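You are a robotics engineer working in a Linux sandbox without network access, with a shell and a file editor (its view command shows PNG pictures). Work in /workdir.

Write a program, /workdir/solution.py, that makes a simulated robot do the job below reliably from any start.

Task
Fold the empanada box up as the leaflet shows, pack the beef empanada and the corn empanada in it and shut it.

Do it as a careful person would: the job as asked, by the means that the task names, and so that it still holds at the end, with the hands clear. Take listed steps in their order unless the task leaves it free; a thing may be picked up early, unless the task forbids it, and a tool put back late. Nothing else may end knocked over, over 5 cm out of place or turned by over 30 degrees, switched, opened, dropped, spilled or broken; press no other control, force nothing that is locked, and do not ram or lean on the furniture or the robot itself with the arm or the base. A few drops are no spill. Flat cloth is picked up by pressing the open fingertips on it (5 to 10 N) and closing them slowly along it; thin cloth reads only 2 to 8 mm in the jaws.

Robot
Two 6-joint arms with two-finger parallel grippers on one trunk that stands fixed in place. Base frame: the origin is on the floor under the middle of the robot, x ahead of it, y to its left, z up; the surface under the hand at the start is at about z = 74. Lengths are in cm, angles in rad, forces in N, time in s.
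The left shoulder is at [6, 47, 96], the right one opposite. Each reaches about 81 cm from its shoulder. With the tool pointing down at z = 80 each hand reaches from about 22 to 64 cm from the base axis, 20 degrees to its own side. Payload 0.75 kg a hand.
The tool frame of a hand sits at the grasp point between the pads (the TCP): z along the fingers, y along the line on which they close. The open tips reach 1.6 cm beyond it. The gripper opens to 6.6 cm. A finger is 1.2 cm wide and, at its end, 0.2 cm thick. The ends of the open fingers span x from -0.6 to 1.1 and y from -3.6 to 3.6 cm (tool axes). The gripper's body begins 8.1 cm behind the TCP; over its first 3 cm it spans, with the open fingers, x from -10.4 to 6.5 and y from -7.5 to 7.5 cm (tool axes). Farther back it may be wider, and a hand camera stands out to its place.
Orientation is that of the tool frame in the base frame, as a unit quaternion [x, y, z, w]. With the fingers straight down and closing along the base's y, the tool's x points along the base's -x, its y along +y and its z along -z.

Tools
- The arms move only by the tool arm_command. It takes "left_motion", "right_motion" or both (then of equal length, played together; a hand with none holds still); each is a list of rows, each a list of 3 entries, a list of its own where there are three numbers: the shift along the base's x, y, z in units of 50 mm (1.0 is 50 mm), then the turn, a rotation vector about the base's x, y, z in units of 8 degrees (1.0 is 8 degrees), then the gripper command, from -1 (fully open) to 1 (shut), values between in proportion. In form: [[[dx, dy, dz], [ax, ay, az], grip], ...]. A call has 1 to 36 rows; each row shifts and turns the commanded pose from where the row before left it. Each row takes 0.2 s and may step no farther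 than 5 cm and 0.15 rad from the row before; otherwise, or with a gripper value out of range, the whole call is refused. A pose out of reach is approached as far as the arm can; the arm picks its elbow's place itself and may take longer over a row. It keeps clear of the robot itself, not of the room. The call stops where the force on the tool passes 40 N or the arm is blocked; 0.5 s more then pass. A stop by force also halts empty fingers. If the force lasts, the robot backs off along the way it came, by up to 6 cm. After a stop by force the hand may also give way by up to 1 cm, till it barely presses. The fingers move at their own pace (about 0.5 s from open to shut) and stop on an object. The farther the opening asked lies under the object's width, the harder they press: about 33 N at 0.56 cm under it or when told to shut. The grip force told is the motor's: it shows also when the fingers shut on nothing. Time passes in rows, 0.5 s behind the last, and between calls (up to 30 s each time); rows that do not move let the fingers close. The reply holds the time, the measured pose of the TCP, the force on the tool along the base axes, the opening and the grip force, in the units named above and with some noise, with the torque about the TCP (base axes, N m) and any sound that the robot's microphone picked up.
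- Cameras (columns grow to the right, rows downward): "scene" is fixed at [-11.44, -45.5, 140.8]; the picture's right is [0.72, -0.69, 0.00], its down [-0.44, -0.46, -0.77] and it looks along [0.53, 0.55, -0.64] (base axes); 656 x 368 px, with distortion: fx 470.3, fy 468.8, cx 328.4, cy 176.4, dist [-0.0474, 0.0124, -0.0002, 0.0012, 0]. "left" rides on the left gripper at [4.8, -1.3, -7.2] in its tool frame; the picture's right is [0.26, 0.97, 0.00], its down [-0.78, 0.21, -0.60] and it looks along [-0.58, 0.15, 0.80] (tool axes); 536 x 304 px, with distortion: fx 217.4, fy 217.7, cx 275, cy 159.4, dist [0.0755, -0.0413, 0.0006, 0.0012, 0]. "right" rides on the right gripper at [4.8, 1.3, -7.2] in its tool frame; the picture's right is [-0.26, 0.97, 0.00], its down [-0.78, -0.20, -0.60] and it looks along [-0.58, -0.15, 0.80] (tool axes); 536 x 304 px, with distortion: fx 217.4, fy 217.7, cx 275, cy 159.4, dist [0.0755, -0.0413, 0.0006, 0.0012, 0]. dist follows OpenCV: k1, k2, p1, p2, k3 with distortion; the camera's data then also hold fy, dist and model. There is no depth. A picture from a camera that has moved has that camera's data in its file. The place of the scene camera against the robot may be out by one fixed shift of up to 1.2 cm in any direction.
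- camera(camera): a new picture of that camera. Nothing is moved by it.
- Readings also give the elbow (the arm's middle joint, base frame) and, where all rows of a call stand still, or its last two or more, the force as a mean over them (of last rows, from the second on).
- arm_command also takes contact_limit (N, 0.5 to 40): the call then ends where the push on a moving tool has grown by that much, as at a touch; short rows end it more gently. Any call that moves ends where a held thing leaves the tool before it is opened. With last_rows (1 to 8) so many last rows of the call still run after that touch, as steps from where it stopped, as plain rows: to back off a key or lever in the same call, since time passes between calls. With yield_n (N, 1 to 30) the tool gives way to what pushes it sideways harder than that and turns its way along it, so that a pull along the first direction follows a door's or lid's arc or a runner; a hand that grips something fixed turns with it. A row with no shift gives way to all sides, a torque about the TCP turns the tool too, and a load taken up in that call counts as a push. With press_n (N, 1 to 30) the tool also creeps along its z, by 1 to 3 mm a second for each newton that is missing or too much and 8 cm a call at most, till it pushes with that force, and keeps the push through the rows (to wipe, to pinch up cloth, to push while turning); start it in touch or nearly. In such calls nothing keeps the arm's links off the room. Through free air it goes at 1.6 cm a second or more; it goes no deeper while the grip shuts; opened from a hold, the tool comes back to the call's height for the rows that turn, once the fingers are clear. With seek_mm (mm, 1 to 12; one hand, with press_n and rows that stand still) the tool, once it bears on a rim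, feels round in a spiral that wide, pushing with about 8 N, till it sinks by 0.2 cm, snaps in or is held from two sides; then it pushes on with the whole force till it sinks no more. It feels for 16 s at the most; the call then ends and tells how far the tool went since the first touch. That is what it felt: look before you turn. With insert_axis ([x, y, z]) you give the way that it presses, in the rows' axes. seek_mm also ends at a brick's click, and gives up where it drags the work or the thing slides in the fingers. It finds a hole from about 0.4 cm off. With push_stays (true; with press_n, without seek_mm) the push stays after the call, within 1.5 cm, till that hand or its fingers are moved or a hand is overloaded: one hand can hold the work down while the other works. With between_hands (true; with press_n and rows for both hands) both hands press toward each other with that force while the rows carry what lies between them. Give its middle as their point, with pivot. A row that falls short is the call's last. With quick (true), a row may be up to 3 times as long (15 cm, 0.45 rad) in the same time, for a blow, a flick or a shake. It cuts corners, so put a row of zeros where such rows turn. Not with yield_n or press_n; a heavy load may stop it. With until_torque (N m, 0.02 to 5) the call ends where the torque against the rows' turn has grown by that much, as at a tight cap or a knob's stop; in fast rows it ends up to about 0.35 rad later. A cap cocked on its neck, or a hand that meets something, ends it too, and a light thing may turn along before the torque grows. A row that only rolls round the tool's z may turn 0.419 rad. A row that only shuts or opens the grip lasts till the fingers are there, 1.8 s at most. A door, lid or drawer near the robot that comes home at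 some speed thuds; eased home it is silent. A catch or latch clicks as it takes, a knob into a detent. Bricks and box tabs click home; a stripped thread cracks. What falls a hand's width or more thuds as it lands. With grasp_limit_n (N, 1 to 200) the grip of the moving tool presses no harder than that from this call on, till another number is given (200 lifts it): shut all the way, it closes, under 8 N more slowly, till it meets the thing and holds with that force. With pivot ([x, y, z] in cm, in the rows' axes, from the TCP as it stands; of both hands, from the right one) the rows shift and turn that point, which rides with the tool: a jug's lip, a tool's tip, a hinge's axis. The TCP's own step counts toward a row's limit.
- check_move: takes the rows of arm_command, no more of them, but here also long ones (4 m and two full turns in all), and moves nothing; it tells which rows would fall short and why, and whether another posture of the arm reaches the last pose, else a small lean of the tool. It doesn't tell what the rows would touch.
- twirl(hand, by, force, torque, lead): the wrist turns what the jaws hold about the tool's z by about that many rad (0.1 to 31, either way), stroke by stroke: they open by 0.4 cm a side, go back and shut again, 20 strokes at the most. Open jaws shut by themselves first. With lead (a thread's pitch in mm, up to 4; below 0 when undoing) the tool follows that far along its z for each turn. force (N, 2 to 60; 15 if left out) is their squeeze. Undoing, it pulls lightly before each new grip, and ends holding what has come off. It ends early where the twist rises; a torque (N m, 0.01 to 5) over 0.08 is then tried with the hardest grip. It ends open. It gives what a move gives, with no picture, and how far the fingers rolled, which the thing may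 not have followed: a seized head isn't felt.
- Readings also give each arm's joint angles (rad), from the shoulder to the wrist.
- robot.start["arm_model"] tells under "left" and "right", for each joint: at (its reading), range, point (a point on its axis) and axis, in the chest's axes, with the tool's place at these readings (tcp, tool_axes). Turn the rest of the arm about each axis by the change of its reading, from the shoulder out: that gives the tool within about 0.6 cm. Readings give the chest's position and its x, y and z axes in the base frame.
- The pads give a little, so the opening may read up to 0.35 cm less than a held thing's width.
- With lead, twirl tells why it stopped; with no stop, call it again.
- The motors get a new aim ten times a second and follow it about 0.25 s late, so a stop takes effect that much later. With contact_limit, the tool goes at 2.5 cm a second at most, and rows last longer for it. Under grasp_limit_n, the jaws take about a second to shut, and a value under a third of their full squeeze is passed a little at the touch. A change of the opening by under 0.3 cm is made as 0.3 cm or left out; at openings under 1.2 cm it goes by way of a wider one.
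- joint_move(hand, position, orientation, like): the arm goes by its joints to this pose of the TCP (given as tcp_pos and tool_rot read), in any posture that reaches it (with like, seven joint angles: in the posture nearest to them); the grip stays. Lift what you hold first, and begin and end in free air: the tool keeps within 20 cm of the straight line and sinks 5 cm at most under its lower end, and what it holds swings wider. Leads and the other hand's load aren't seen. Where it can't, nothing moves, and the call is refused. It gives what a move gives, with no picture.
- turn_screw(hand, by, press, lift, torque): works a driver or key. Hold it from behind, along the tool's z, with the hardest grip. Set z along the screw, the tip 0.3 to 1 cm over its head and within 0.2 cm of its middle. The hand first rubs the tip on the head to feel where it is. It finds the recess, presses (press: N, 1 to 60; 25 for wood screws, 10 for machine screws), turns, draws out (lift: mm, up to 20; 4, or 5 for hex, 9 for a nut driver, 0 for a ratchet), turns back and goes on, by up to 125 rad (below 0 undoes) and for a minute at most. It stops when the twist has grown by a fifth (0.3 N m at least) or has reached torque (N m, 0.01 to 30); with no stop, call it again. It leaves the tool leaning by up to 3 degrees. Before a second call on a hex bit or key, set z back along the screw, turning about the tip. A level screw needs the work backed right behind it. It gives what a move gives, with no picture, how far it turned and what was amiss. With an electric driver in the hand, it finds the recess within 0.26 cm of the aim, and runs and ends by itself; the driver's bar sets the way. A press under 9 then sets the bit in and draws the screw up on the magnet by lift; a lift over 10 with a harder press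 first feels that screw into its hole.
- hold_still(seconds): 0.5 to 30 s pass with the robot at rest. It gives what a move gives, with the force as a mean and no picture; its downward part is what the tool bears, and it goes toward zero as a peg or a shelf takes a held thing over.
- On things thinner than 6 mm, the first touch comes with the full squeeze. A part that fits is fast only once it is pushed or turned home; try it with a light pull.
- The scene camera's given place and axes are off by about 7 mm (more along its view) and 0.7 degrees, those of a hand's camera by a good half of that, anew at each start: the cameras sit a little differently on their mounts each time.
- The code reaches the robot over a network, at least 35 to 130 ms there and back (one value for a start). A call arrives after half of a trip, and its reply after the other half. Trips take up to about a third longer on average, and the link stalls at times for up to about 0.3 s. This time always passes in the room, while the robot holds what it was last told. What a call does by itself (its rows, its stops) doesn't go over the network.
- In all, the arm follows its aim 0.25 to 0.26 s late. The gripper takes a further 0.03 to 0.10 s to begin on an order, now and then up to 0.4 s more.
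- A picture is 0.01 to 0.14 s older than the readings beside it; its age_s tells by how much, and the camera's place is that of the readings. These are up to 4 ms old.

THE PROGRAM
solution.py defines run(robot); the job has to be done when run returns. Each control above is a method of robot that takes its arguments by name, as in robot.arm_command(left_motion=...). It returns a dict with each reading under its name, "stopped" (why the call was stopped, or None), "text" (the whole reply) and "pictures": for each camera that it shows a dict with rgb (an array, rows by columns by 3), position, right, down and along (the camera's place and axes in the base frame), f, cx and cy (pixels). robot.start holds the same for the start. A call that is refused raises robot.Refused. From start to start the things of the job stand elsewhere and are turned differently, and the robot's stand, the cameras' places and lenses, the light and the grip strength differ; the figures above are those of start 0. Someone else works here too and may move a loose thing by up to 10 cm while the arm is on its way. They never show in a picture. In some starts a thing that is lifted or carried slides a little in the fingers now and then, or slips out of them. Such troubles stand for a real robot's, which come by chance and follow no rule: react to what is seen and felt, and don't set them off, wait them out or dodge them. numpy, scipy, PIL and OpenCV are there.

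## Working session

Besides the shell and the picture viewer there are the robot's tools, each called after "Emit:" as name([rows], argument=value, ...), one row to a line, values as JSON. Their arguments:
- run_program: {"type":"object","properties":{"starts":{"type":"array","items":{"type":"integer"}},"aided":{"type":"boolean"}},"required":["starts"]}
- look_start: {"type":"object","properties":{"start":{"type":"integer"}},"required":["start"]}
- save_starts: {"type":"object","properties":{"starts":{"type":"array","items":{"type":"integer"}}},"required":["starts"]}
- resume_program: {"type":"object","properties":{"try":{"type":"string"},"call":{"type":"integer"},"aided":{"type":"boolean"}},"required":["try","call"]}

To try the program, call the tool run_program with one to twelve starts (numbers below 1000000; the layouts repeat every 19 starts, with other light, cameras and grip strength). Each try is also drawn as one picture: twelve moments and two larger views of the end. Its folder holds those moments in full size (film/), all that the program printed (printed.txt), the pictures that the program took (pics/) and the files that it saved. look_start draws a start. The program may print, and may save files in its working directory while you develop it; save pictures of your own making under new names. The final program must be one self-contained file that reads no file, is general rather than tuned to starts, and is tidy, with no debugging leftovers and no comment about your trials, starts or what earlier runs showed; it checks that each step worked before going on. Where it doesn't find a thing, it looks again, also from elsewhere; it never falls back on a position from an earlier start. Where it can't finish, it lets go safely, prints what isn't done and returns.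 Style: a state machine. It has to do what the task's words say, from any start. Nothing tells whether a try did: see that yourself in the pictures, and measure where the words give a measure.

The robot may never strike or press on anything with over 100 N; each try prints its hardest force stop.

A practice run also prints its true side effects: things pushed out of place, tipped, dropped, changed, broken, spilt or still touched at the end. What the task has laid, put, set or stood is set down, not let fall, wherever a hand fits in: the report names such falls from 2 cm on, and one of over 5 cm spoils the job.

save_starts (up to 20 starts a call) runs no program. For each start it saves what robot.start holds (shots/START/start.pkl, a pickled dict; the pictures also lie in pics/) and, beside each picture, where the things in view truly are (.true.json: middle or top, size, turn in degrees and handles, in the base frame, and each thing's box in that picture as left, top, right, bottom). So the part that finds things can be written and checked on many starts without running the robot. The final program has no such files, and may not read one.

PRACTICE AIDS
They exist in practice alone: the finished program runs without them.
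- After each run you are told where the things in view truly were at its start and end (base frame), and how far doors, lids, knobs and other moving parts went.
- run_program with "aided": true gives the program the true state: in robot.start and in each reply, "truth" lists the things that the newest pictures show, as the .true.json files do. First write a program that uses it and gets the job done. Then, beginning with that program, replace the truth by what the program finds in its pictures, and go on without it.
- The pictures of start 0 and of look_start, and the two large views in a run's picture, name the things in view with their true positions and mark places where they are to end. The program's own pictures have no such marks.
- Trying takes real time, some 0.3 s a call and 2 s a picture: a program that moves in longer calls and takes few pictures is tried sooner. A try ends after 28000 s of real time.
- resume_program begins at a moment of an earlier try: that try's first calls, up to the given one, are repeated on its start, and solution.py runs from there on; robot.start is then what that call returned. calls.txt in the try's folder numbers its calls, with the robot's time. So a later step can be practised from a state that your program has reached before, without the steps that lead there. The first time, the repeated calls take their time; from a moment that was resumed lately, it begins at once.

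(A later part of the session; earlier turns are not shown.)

```bash
cd /workdir && wc -l src/*.py && ls runs | tail -20 && free -m
```

```text
   236 src/a_geom.py
   322 src/b_vision.py
   276 src/c_motion.py
    96 src/d_room.py
   136 src/e_plan.py
   603 src/f_steps.py
   343 src/g_look.py
   149 src/h_move.py
   157 src/i_pack.py
   227 src/j_main.py
  2545 total
056_start7
057_start7
058_start7
059_start7
060_start7
061_start7
062_start0
062_start1
062_start10
062_start12
062_start5
062_start6
063_start11
063_start13
063_start14
063_start17
063_start2
063_start3
063_start4
063_start9
               total        used        free      shared  buff/cache   available
Mem:            3984         300        3763          13          90        3684
Swap:              0           0           0
```

```bash
cd /workdir && cat src/f_steps.py
```

```text
# ---------------------------------------------------------------- folding

TRAY_FLAT = ('floor', 'front', 'top', 'inner', 'back')
CREASING = 20
LIFTED_FLAP = (1, 32)  # lifting the lid leaves its flap straight or buckled


def with_angle(angles, name, degrees):
    return np.where(np.arange(COUNT) == INDEX[name], rad(degrees), angles)


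def with_stand(angles, back, slope):
    """The angles with the back wall at one angle and the lid at a slope against the table."""
    return with_angle(with_angle(angles, 'back', back), 'lid', slope - back)


def lying_flat(angles, names):
    """Those of these panels that lie on the table."""
    return [name for name in names if np.abs(angles[MOVED_BY[INDEX[name]]]).sum() < rad(6)]


class EdgeLift(Job):
    """Carries a flat panel's edge up on a leaning fingertip."""

    PUSH, CARRY, STRAIGHTEN = 9.0, 40, 0

    def __init__(self, name, width, places, leans, skews=(0, -30, 30)):
        i = INDEX[name]
        self.name, self.width, self.hinge, self.out, self.axis = name, width, HINGE[i], OUT[i], AXIS[i]
        self.ways = [(place, skew, side, lean) for place in places for skew in skews for side in (1, -1)
                     for lean in leans]

    def like(self, way):
        return -abs(way[1]) / 150 - way[3] / 150

    def load(self, way, spots):
        return self.PUSH * np.abs((spots - self.hinge) @ self.axis - way[0])

    def tool(self, way):
        """The tool's axes, and the leading corner of its lower fingertip."""
        _, skew, side, lean = way[:4]
        out = turn_z(rad(skew)) @ self.out
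        R = tool_axes(leaning(-out, lean), side * out)
        return R, finger(side) - 0.5 * EX * np.sign(np.round(R[:, 0] @ self.out, 3))

    def at(self, way, out, height):
        return self.hinge + way[0] * self.axis + out * self.out + (height - HALF) * UP

    def along(self, degrees):
        return np.cos(rad(degrees)) * self.out + np.sin(rad(degrees)) * UP

    def on(self, way, degrees, radius, under=0.0):
        return self.hinge + way[0] * self.axis + radius * self.along(degrees) - under * self.along(degrees + 90)

    def hover(self, way):
        R, pivot = self.tool(way)
        return self.at(way, self.width + 0.7, 4.0), R, pivot, OPEN

    def touch_down(self, rig, arm, way):
        """Set the fingertip on the table outside the edge; returns the height that it reads there."""
        R, pivot = self.tool(way)
        landing = self.at(way, self.width + 0.6, 0)
        rig.play(rig.path(arm).to(landing + 0.7 * UP, R, pivot, OPEN).to(landing, push=-4 * UP, step=0.25).to(rows=1))
        return rig.on_box(arm.point(pivot))[2] * UP

    def lift_edge(self, rig, arm, holder, way):
        """Press on the edge and carry it up far enough to leave a lasting bend; returns the table's level."""
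        level = self.touch_down(rig, arm, way)
        path = rig.path(arm).to(self.at(way, self.width, 0) + level, push=-self.PUSH * self.out - 2 * UP, rows=6)
        for height in np.concatenate([np.arange(1, 7) * 0.07, np.arange(0.7, rad(self.CARRY) * self.width, 0.35)]):
            degrees = deg(height / self.width)
            R = self.tool((*way[:3], way[3] - np.interp(degrees, (8, 30), (0, self.STRAIGHTEN))))[0]
            path.put(self.on(way, degrees, self.width, HALF) + level, R, push=-self.PUSH * self.along(degrees)
                     + min(self.PUSH / 4, 6 * height - 2) * self.along(degrees + 90))
        rig.play(path, rig.path(holder).to(rows=2).to(push=(self.PUSH - 5) * self.out - HOLD_FORCE * UP, rows=4))
        return level

    def let_down(self, rig, arm, holder, way):
        rig.play(rig.path(arm).to(self.on(way, 0.6 * self.CARRY, self.width + 0.6), push=ZERO, rows=4)
                 .to(self.at(way, self.width + 0.9, 0.5), self.tool(way)[0], step=1.0),
                 rig.path(holder).to(push=-HOLD_FORCE * UP, rows=4))


class SideStart(EdgeLift):
    """Gets a side off the table: lifts the tip of one of its ears, grips that and pulls the side up by it."""

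    PUSH, CARRY, RAISE = 7.0, 45, 42

    def __init__(self, ear, angles):
        super().__init__(ear, WIDTH[INDEX[ear]], (0,), (14, 26), (0, -25, 25))
        self.ways = [(*way, slant) for way in self.ways for slant in (0, 14, 28)]
        self.side = PARENT[INDEX[ear]]
        self.outcome = {NAMES[self.side]: 11, ear: 9}
        panels = ('floor', 'back', 'lid') if 'back' in ear else ('floor', 'front')
        self.prepare(holds_on(panels, standing_points(angles, with_angle(angles, NAMES[self.side], self.RAISE))))

    def like(self, way):
        return super().like(way) - way[4] / 200

    def load(self, way, spots):
        return np.maximum(super().load(way, spots), np.interp(spots @ self.out, (-7, 5, 11, 14), (144, 0, 30, 75)))

    def grip(self, way, raised=0.0):
        """The fingertips' place and the tool's axes on the ear, with the side at this angle."""
        slope, swing = 90 - max(way[3], 33), turn(rad(raised) * AXIS[self.side])
        fingers = -np.cos(rad(way[4])) * self.along(slope) - np.sin(rad(way[4])) * OUT[self.side]
        return (HINGE[self.side] + swing @ (self.on(way, slope, 2.6) - HINGE[self.side]),
                swing @ tool_axes(fingers, -way[2] * self.along(slope + 90)))

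    def flatten(self, way, out, height):
        return self.at(way, out, height) - 0.8 * OUT[self.side], self.tool(way)[0], TIP, 0

    def keys(self, way):
        (R, pivot), (point, axes) = self.tool(way), self.grip(way, 15)
        return tool_keys([(self.at(way, self.width + 1, 0), R, pivot, OPEN), (self.on(way, self.CARRY, self.width), R, pivot, OPEN),
                          *((*self.grip(way, raised), TIP, 3) for raised in np.linspace(0, self.RAISE, 4)),
                          (point - 4.5 * axes[:, 2], axes, TIP, 3), self.flatten(way, 3.7, 0.35)])

    def perform(self, rig, arm, holder, way):
        for attempt in range(4):
            if attempt or rig.belief.angle(self.name) < 12:
                self.lift_edge(rig, arm, holder, way)
                self.let_down(rig, arm, holder, way)
            point, R = self.grip(way)
            path = rig.path(arm).to(self.at(way, self.width + 0.9, 0.5), R, finger(way[2]))
            path.to(self.at(way, self.width - 0.9, 0.55), rows=3).to(point, pivot=TIP, gap=4.0, rows=3)
            rig.play(path.to(gap=0, rows=4).to(rows=2))
            if arm.holds_card():
                break
            rig.play(rig.path(arm).to(gap=OPEN, rows=2).to(*self.hover(way)))
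        else:
            raise Trouble('the ear did not come up')
        path = rig.path(arm)
        for raised in (*np.linspace(5, self.RAISE, 7), self.RAISE, self.RAISE, 30, 22, 15):
            point, R = self.grip(way, raised)
            tangent = unit(np.cross(AXIS[self.side], point - HINGE[self.side]))
            path.put(point, R, push=min(4.5, raised / 3) * tangent)
        rig.play(path)
        path = rig.path(arm).to(gap=3.0, push=ZERO, rows=3).by(-4.5 * R[:, 2])
        path.to(*self.flatten(way, 2.8, 5)).to(*self.flatten(way, 3.0, 1.6), step=1.2)
        rig.play(path.to(*self.flatten(way, 3.7, 0.35), push=-7 * UP, rows=4).to(rows=2))
        rig.wait(CREASING / 2)
        rig.play(rig.path(arm).by(4 * UP, push=ZERO))


class Fold(EdgeLift):
    """Gets a finger under a side that has been started and folds it over, so that it springs back to upright."""

    OVER = 136

    def __init__(self, name, angles):
        super().__init__(name, WIDTH[INDEX[name]], (-5.7, 0, 5.7), (22,))
        self.outcome, self.watched = {name: 82}, [name]
        self.bent_end = np.sign(angles[INDEX['back ear' + name[-1]]] - angles[INDEX['front ear' + name[-1]]])
        self.prepare(holds_on(lying_flat(angles, ('floor', 'front', 'back', 'lid')),
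                              standing_points(*(with_angle(angles, name, a) for a in (30, 90, self.OVER)))))

    def load(self, way, spots):
        y, pushed = spots[:, 1], self.at(way, 0, 0)[1]
        tipping = np.select([y > 12.15, y > 7.65, y < -7.65], [12.15 - pushed, 7.65 - pushed, pushed + 7.65])
        pinning_ear = (y * self.bent_end > 1) & (y < 13)
        return np.max([0.7 * super().load(way, spots), 10 * tipping, 100 * pinning_ear], 0)

    def keys(self, way):
        R, pivot = self.tool(way)
        points = (self.at(way, self.width + 0.8, 0), self.on(way, 70, self.width + 2),
                  self.on(way, self.OVER, self.width - 1, 0.3))
        return [(point - R @ pivot, R, OPEN) for point in points]

    def perform(self, rig, arm, holder, way):
        level = self.touch_down(rig, arm, way)
        radius = self.width - 1.1

        def sweep(path, angles):
            for degrees in angles:
                path.put(self.on(way, degrees, radius + np.interp(degrees, (15, 60), (0.6, 0)), 0.2), path.R,
                         push=(2 + 8 * (degrees / 176)**2) * self.along(degrees + 90))
            return path

        path = rig.path(arm).to(self.at(way, self.width - 0.5, 0.1) + level, push=-2 * self.out, rows=6)
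        rig.play(sweep(path, [7, 12, *np.linspace(19, self.OVER, 14)]).to(rows=2))
        rig.wait(CREASING)
        path = sweep(rig.path(arm), np.linspace(self.OVER - 10, 100, 4))
        rig.play(path.to(self.on(way, 65, radius + 0.5, 0.3), push=ZERO, rows=3).by(4 * UP))


class Twist(Job):
    """Grips a panel that stands free and twists it round its crease.

    The fingertips go to `spot` of the flat blank; they point along `down`, slanted toward the crease.
    The closing jaws themselves bend the panel as far as FROM.
    """

    FROM, LOOSE = 0, 3.0

    def __init__(self, name, angles, spot, down, slants, holds):
        self.name, self.angles, self.spot, self.down = name, angles, vec(*spot, HALF), down
        self.outcome, self.watched = {name: 0.59 * self.OVER}, [name]
        self.now = max(deg(angles[INDEX[name]]), self.FROM)
        self.sweep = (self.now, (self.now + self.OVER) / 2, 0.6 * self.OVER, self.OVER)
        self.ways = [(slant, side) for slant in slants for side in (1, -1)]
        self.prepare(holds_on(lying_flat(angles, holds), standing_points(*map(self.state, self.sweep))))

    def state(self, degrees):
        return with_angle(self.angles, self.name, degrees)

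    def like(self, way):
        return -abs(way[0] - self.ways[0][0]) / 100

    def load(self, way, spots):
        return 2 * norm(spots - self.grip(way, 90)[0], axis=1)

    def grip(self, way, degrees):
        """The fingertips' place and the tool's axes with the panel at this angle."""
        (slant, side), i = way, INDEX[self.name]
        R, t = panel_frames(self.state(degrees))
        fingers = np.cos(rad(slant)) * self.down - np.sin(rad(slant)) * OUT[i]
        return R[i] @ self.spot + t[i], R[i] @ tool_axes(fingers, side * UP)

    def hover(self, way):
        point, R = self.grip(way, self.now)
        return point - 5 * R[:, 2], R, TIP, OPEN

    def keys(self, way):
        grips = [self.hover(way)[:2], *(self.grip(way, a) for a in self.sweep), self.leave(way)]
        return [(point - R @ TIP, R, 3) for point, R in grips]

    def leave(self, way):
        point, R = self.grip(way, 0.6 * self.OVER)
        return point - 5 * R[:, 2], R

    def perform(self, rig, arm, holder, way):
        def turning(start, end):
            path = rig.path(arm)
            for degrees in np.linspace(start, end, 2 + int(abs(end - start) / 7))[1:]:
                path.put(*self.grip(way, degrees))
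            return path

        point, R = self.grip(way, self.now)
        rig.play(rig.path(arm).to(point - 3.5 * R[:, 2], R, TIP).to(point, step=1.2).to(gap=0, rows=5).to(rows=2))
        if not arm.holds_card():
            raise Trouble(f'the {self.name} is not in the fingers')
        rig.play(turning(self.now, self.OVER), holding=True)
        rig.wait(CREASING)
        rig.play(turning(self.OVER, 0.6 * self.OVER).to(gap=self.LOOSE, rows=4).to(*self.leave(way), step=1.5))


class Ear(Twist):
    """Folds an ear of a standing side in: a front one to spring against its wall, a back one to stand square."""

    def __init__(self, name, angles):
        self.OVER, high, out = (122, 1.9, 2.9) if 'front' in name else (150, 2.7, 3.7)
        i, side = INDEX[name], PARENT[INDEX[name]]
        spot = HINGE[side] + HINGE[i, 1] * EY + high * OUT[side] + out * OUT[i]
        super().__init__(name, with_angle(angles, NAMES[side], 87), spot[:2], -OUT[side], (0, 15, -15),
                         TRAY_FLAT + ('lid',))


class WingTwist(Twist):
    """Bends a wing of the raised lid."""

    FROM, OVER = 32, 128

    def __init__(self, name, angles):
        super().__init__(name, angles, (9.2 * OUT[INDEX[name], 0], 22.3), -EY, (45, 33, 57), ('floor',))
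        self.watched += ['lid', 'flap']


class FlapTwist(Job):
    """Grips the flap of the raised lid, bends it, and draws the back wall up by it.

    A stop is the back wall's angle, the lid's slope and the flap's angle; the hand rests at every other one.
    """

    STOPS = ((0, 25, 65), (0, 14, 100), (0, 50, 35), (78, 85, 22), (40, 76, 28))

    name, outcome, watched = 'flap', {'back': 24, 'lid': 39, 'flap': 34}, ('back', 'lid')

    def __init__(self, angles):
        self.angles = angles
        back, lid, flap = deg(angles[[INDEX['back'], INDEX['lid'], INDEX['flap']]])
        self.stops = vec((back, back + lid, min(max(flap, 25), 45)), *self.STOPS)
        self.ways = [(slant, side) for slant in (0, 18, -18) for side in (1, -1)]
        self.prepare(holds_on(['floor'], standing_points(*map(self.state, self.stops))))

    def state(self, stop):
        return with_angle(with_stand(self.angles, *stop[:2]), 'flap', stop[2])

    def like(self, way):
        return -abs(way[0]) / 100

    def load(self, way, spots):
        return 2 * norm(spots - self.grip(way, self.STOPS[1])[0], axis=1)

    def grip(self, way, stop, off=0.0):
        R, t = (part[INDEX['flap']] for part in panel_frames(self.state(stop)))
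        tool = R @ tool_axes(turn_z(rad(way[0])) @ -EY, way[1] * UP)
        return R @ vec(0, 27.8, HALF) + t - off * tool[:, 2], tool, TIP

    def hover(self, way):
        return *self.grip(way, self.stops[0], 5), OPEN

    def keys(self, way):
        grips = [self.hover(way)[:3], *(self.grip(way, stop) for stop in self.stops), self.grip(way, self.stops[-1], 3.6)]
        return [(point - R @ pivot, R, 3) for point, R, pivot in grips]

    def perform(self, rig, arm, holder, way):
        rig.play(rig.path(arm).to(*self.grip(way, self.stops[0]), step=1.2).to(gap=0, rows=5).to(rows=2))
        if not arm.holds_card():
            raise Trouble('the flap is not in the fingers')
        for number, (start, end) in enumerate(zip(self.stops, self.stops[1:])):
            path = rig.path(arm)
            for stop in np.linspace(start, end, 2 + int(np.abs(end - start).max() / 6))[1:]:
                path.to(*self.grip(way, stop))
            rig.play(path, holding=True)
            if number % 2:
                rig.wait(CREASING / 2)
        rig.play(rig.path(arm).to(gap=OPEN, rows=4).to(*self.grip(way, self.stops[-1], 3.6), step=1.5))


class WingPinch(Job):
    """Folds a bent wing right over and pinches it flat on the lid, so that it springs back past upright.

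    A stop tells where the fingertip behind the lid goes: how far inside the crease, how far behind the lid and how
    far up along it; then the tool's roll round the crease, the jaws' gap, and by how much the lid is raised.
    """

    ENTER = ((1.8, 1.2, 9.5, 30, OPEN, 0), (2.0, 1.0, 0, 30, OPEN, 0), (2.0, 1.0, 0, 30, OPEN, 6))
    CLOSE = ((3.0, 0.55, 0, 46, 5.9, 6), (3.0, 0.45, 0, 37, 4.9, 6), (3.0, 0.35, 0, 27, 4.1, 6),
             (3.0, 0.2, 0, 15, 3.2, 6), (3.0, 0.1, 0, 4, 2.2, 6), (3.0, 0.1, 0, 0, 0, 6))
    LEAVE = ((3.0, 0.1, 0, 0, 5.0, 0), (3.0, 0.1, 10, 0, 5.0, 0))

    def __init__(self, name, angles):
        self.name, self.angles, self.ways = name, angles, (1, -1)
        self.outcome, self.watched = {name: 98}, (name, 'lid', 'flap')
        self.prepare(holds_on(['floor'], standing_points(angles, self.raised(6))))

    def raised(self, degrees):
        return with_angle(self.angles, 'lid', deg(self.angles[INDEX['lid']]) + degrees)

    def load(self, way, spots):
        return 2 * norm(spots - self.pose(way, self.CLOSE[-1])[0], axis=1)

    def pose(self, side, stop):
        (inside, behind, higher, roll, gap, raised), i = stop, INDEX[self.name]
        R, t = (part[INDEX['lid']] for part in panel_frames(self.raised(raised)))
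        point = vec(HINGE[i, 0], 21.9 + higher, -behind) - inside * OUT[i]
        gap = gap * (gap > 2)
        return R @ point + t, R @ turn(-rad(roll) * AXIS[i]) @ tool_axes(-EY, side * UP), finger(-side, gap), gap

    def hover(self, way):
        return self.pose(way, self.ENTER[0])

    def keys(self, way):
        return tool_keys(self.pose(way, stop) for stop in self.ENTER + self.CLOSE + self.LEAVE)

    def follow(self, rig, arm, way, stops):
        path = rig.path(arm)
        for start, end in zip(stops, stops[1:]):
            for stop in np.linspace(start, end, 5)[1:]:
                path.to(*self.pose(way, stop), step=1.2)
        return path

    def perform(self, rig, arm, holder, way):
        rig.play(self.follow(rig, arm, way, self.ENTER))
        rig.play(self.follow(rig, arm, way, self.ENTER[-1:] + self.CLOSE))
        rig.wait(1)
        rig.play(self.follow(rig, arm, way, self.CLOSE[-1:] + self.LEAVE))


class Backing:
    """Shut fingers that stand against the front wall. A stop is their tips' y and z and the tool's lean."""

    entry, gap, force = vec(0, -2, 3), 0, 0

    def __init__(self, roll, stops):
        self.roll, self.lean = roll, 20 * (roll % 180 > 0)
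        self.spot, self.R, self.pivot, _ = self.pose(*stops[0])
        self.keys = tool_keys(self.pose(*stop) for stop in stops)

    def pose(self, y, z, lean):
        R = tool_axes(leaning(EY, lean), EX) @ turn_z(rad(self.roll))
        return vec(0, y, z), R, TIP + np.sign(R[1]) * (np.abs(R[1]) > 0.2) * (0.5, 0.2, 0), 0


class FromBehind(Job):
    """One hand backs the front wall; the other's upper finger makes a stroke from behind the lid.

    A stop of the stroke is that fingertip's y and z, the tool's lean and the jaws' gap.
    """

    ways, watched, home, close_looks = (1, -1), ('lid', 'back'), vec(35, 9, 0), False

    def __init__(self, stops, backing):
        self.stops = stops
        self.prepare([Backing(roll, backing) for roll in (0, 180, 45, -45, 90, -90)])

    def load(self, way, spots):
        return np.zeros(len(spots))

    def behind(self, side, y, z, lean, gap=OPEN):
        return vec(0, y, z), tool_axes(leaning(-EY, lean), side * UP), finger(side, gap + 0.4), gap

    def hover(self, way):
        return self.behind(way, *self.stops[0])

    def keys(self, way):
        return tool_keys(self.behind(way, *stop) for stop in self.stops)

    def stroke(self, path, way, stops, **options):
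        for stop in stops:
            path.to(*self.behind(way, *stop), **options)
        return path


class BackWall(FromBehind):
    """Shut fingers go in under the back wall and push it upright; it springs back half way."""

    name, outcome = 'back', {'back': 39, 'lid': 39}
    RAISE = ((10.4, 1.7, 40, 0), (9.3, 2.8, 37, 0), (8.2, 3.6, 35, 0))

    def __init__(self, angles):
        clear = standing_points(angles)[:, 1].max() + 2
        super().__init__(((clear + 1.5, 9, 36, 0), (clear, 1.2, 42, 0), (12.2, 0.9, 42, 0), *self.RAISE), [(-7.6, 3.8, 40)])

    def perform(self, rig, arm, holder, way):
        rig.play(self.stroke(rig.path(arm), way, self.stops[1:3], step=0.9))
        rig.play(self.stroke(rig.path(arm), way, self.RAISE, push=-4 * EY, step=0.4).to(rows=6),
                 rig.path(holder).to(push=3 * EY, rows=4))
        path = self.stroke(rig.path(arm), way, [(13.5, 2.5, 38, 0)], push=ZERO, step=0.6)
        rig.play(path.to(*self.hover(way), step=1.5), rig.path(holder).to(push=ZERO, rows=4))


class Shut(FromBehind):
    """Strokes the lid over, tucks the flap in with the hand that backed the front wall, and presses the lid home.

    The stroke begins low, so that the back wall is up before the wings pass the ears. It ends with the lower finger
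    behind the back wall. The tucking fingers draw back from under the flap while the lid is pressed on them.
    """

    name, outcome = 'shutting', {'back': 88, 'lid': 94, 'flap': 86}
    STROKE = ((13.0, 4.7, 33), (10.6, 4.9, 33), (8.6, 5.5, 33), (6.8, 6.0, 33), (4.5, 6.2, 33), (2.4, 6.0, 33))
    GIVING, PRESSING, LOWER, HOME = (2.1, 6.6, 35), (1.8, 5.9, 25), (1.8, 5.4, 25), (1.4, 4.7, 15)
    READY, TUCKED = (-10.8, 5.3, 24), (-6.0, 5.3, 24)

    def __init__(self, angles):
        clear = max(standing_points(angles)[:, 1].max() + 3, 15)
        super().__init__(((clear, 9, 35), *self.STROKE, self.LOWER, self.HOME), [(-8.0, 2.2, 40), self.READY, self.TUCKED])

    def perform(self, rig, arm, holder, way):
        ready, tucked = self.taken.pose(*self.READY), self.taken.pose(*self.TUCKED)
        rig.play(self.stroke(rig.path(arm), way, self.STROKE, step=0.5))
        rig.play(rig.path(holder).by(-3 * EY).to(*ready, step=1.0))
        rig.play(rig.path(holder).to(*tucked, push=3 * EY, rows=14),
                 self.stroke(rig.path(arm).to(rows=3), way, [self.GIVING], push=-2 * EY, rows=9))
        rig.play(self.stroke(rig.path(arm), way, [self.PRESSING], push=-2 * EY - 4 * UP, step=0.25))
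        rig.play(rig.path(holder).to(*ready, push=ZERO, step=0.4),
                 self.stroke(rig.path(arm), way, [self.LOWER], push=-4 * UP, rows=4))
        rig.play(self.stroke(rig.path(arm), way, [self.HOME], step=0.25))
        rig.wait(CREASING)
        rig.play(rig.path(arm).by(vec(0, 2, 4.5), push=ZERO, rows=8))


class LidLift(EdgeLift):
    """Lifts the lid by the flap's edge and creases it, so that it stands up."""

    PUSH, CARRY, OVER = 5.0, 32, 110
    outcome, watched = {'lid': 52}, ('lid', 'back', 'flap')

    def __init__(self, angles):
        super().__init__('lid', 17.88, (-3.5, 0, 3.5), (22,), (0,))
        self.prepare(holds_on(['floor'], standing_points(angles, with_angle(angles, 'lid', self.OVER))))

    def under(self, way, degrees):
        radius, lean = np.interp(degrees, (self.CARRY, 55, self.OVER), (self.width, 16.2, 15.6)), np.interp(degrees, (self.CARRY, 55), (22, 40))
        return (self.on(way, degrees, radius, HALF), *self.tool((*way[:3], lean)))

    def keys(self, way):
        stops = [(self.at(way, self.width + 1, 0), *self.tool(way)), *(self.under(way, a) for a in (10, 21, 32, 55, 80, self.OVER))]
        R, pivot = stops[-1][1:]
        stops += [(self.on(way, 36, 15.8, HALF) - back * R[:, 2], R, pivot) for back in (0, 6)]
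        return tool_keys((*stop, OPEN) for stop in stops)

    def perform(self, rig, arm, holder, way):
        self.lift_edge(rig, arm, holder, way)
        path = rig.path(arm)
        for degrees in (36, 40, 45, 50, 55):
            path.to(*self.under(way, degrees), push=-np.interp(degrees, (32, 55), (4, 0)) * self.along(degrees))
        rig.play(path, rig.path(holder).to(push=-HOLD_FORCE * UP, rows=4))
        path = rig.path(arm)
        for degrees in np.linspace(60, self.OVER, 11):
            path.to(*self.under(way, degrees))
        rig.play(path)
        rig.wait(CREASING)
        path = rig.path(arm)
        for degrees in np.linspace(self.OVER - 5, 36, 16):
            path.to(self.on(way, degrees, 15.8, HALF))
        rig.play(path.to(rows=3).by(-6 * path.R[:, 2]))


class FrontRoll(EdgeLift):
    """Creases the wall's top, raises the front wall, curls the inner wall over the ears and pinches it home."""

    PUSH, CARRY, STRAIGHTEN = 10.0, 62, 24
    CREASED = {'front': 12, 'top': 72}
    SPRUNG = {'front': 48, 'top': 66, 'inner': 30}
    LATCHED = {'front': 89, 'top': 84, 'inner': 96, 'side+': 89, 'side-': 89, 'front ear+': 90, 'front ear-': 90}
    watched = ('front', 'top', 'inner')
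    # the outer fingertip's way: how far inside the front crease and how high, and the tool's lean
    RISE = ((-6.2, 0.3, 38), (-3.8, 0.4, 38), (-3.3, 1.9, 38), (-2.0, 3.1, 40), (-0.1, 3.4, 42))
    # the inner wall's slopes; it is let up in between, so that the ears slip back against the front wall
    CURL = ((148, 160, 168, 175), (165, 158, 158), (168, 176, 182), (170, 162, 162), (172, 180, 186), (192, 200),
            (208, 218, 228, 236, 242))
    PINCH, SHUT_WALL = vec(0, -7.3, 0.55), 1.25

    def __init__(self, angles):
        super().__init__('top', 5.02, (0,), (22,), (0,))
        front, top, lid = deg(angles[[INDEX['front'], INDEX['top'], INDEX['lid']]])
        self.creased = front > 25 or (front > 8 and top > 40)
        self.rise = self.RISE[2 * int(front > 25):]
        self.prepare(holds_from_behind(standing_points(with_angle(angles, 'lid', 0.85 * lid))))  # a raised lid gives way

    def load(self, way, spots):
        return np.maximum(super().load(way, spots), 10 + 14 * spots[:, 1])

    def axes(self, way, lean):
        return tool_axes(leaning(EY, lean), way[2] * self.out)

    def stop(self, way, inside, height, lean):
        return vec(0, HINGE[INDEX['front'], 1] + inside, height), self.axes(way, lean), finger(way[2]), OPEN

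    def curl(self, way, slope):
        """The inner fingertip near the inner wall's edge, with that wall at a slope and the outer tip on the front."""
        radius, lean = np.interp(slope, (200, 245), (3.5, 3.9)), np.interp(slope, (150, 180, 220), (42, 21, 0))
        tip = vec(0, -6.97, 4.68) + radius * self.along(slope) + HALF * self.along(slope - 90)
        gap = (tip[1] + 7.85) / np.cos(rad(lean))
        return tip, self.axes(way, lean), finger(-way[2], gap), gap

    def grip(self, way, raised):
        """The fingertips' place and the tool's axes on the inner wall, with the front wall at this angle."""
        corner = HINGE[INDEX['front']] + WIDTH[INDEX['front']] * self.along(raised)
        return corner + 2.8 * self.along(98), self.axes(way, -8)

    def hover(self, way):
        if not self.creased:
            return super().hover(way)
        point, R, pivot, gap = self.stop(way, *self.rise[0])
        return point - 5 * R[:, 2], R, pivot, gap

    def keys(self, way):
        stops = [self.hover(way), *(self.stop(way, *stop) for stop in self.rise[::2]), self.curl(way, 245)]
        if not self.creased:
            stops += [(self.at(way, self.width + 1, 0), *self.tool(way), OPEN), (*self.grip(way, 42), TIP, OPEN)]
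        return tool_keys(stops)

    def crease_top(self, rig, arm, holder, way):
        level = self.lift_edge(rig, arm, holder, way)
        path = rig.path(arm).to(self.at(way, 0.8, 3.4) + level, push=-4 * self.out, step=0.5)
        rig.play(path.to(self.at(way, -1.8, 3.2) + level, step=0.5).to(rows=1),
                 rig.path(holder).to(push=-HOLD_FORCE * UP, rows=4))
        rig.wait(CREASING)
        path = rig.path(arm).to(self.at(way, 0.6, 3.2) + level, push=ZERO, step=1.0)
        rig.play(path.to(*self.grip(way, 3), TIP, 4.0, rows=3).to(gap=0, rows=4).to(rows=2))
        if not arm.holds_card():
            raise Trouble('the inner wall is not in the fingers')
        rig.belief.expect_angles(self.CREASED)
        path = rig.path(arm)
        for raised in (8, 14, 20, 27, 34, 42, 42, 42, 42, 34, 25):
            path.put(*self.grip(way, raised), push=3 * UP)
        rig.play(path)
        point, R, pivot, _ = self.stop(way, *self.RISE[0])
        rig.play(rig.path(arm).to(gap=OPEN, push=ZERO, rows=4).to(point + vec(0, -1, 3), R, pivot))
        return level

    def perform(self, rig, arm, holder, way):
        level, clicks = ZERO if self.creased else self.crease_top(rig, arm, holder, way), rig.clicks
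        rig.belief.expect_angles(self.SPRUNG)
        path = rig.path(arm)
        for stop in self.rise:
            point, R, pivot, gap = self.stop(way, *stop)
            push = 3.5 * unit(np.cross(self.axis, point - HINGE[INDEX['front']])) * (stop != self.rise[0])
            path.to(point + level, R, pivot, gap, push, step=0.7, rows=3)
        rig.play(path)
        for slopes in self.CURL:
            path = rig.path(arm)
            for slope in slopes:
                point, R, pivot, gap = self.curl(way, slope)
                push = vec(0, np.interp(slope, (160, 190), (3.5, 1.5)), -np.interp(slope, (160, 185, 200, 246), (0, 3, 7, 3)))
                path.to(point + level, R, pivot, gap, push, rows=3)
            rig.play(path)
        rig.play(rig.path(arm).to(vec(0, -7.9, self.PINCH[2]) + level, pivot=finger(way[2], 3.3), gap=3.3, push=EY, rows=5))
        for lean in (0, 4, -5) * 4:
            rig.play(rig.path(arm).to(self.PINCH + level, self.axes(way, lean), TIP, 0, rows=4).to(rows=2))
            if rig.clicks > clicks:
                break
        pinched = arm.opening < self.SHUT_WALL
        rig.play(rig.path(arm).to(self.PINCH + level + 0.4 * UP, self.axes(way, 0), gap=3.0, push=ZERO, rows=3))
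        if pinched or rig.clicks > clicks:
            rig.belief.expect_angles(self.LATCHED, 0.5)
            self.watched = ['front']
        rig.play(rig.path(arm).to(vec(0, -8.3, 1.2), pivot=finger(way[2]), gap=OPEN, rows=4).by(6 * UP, step=1.5))
```

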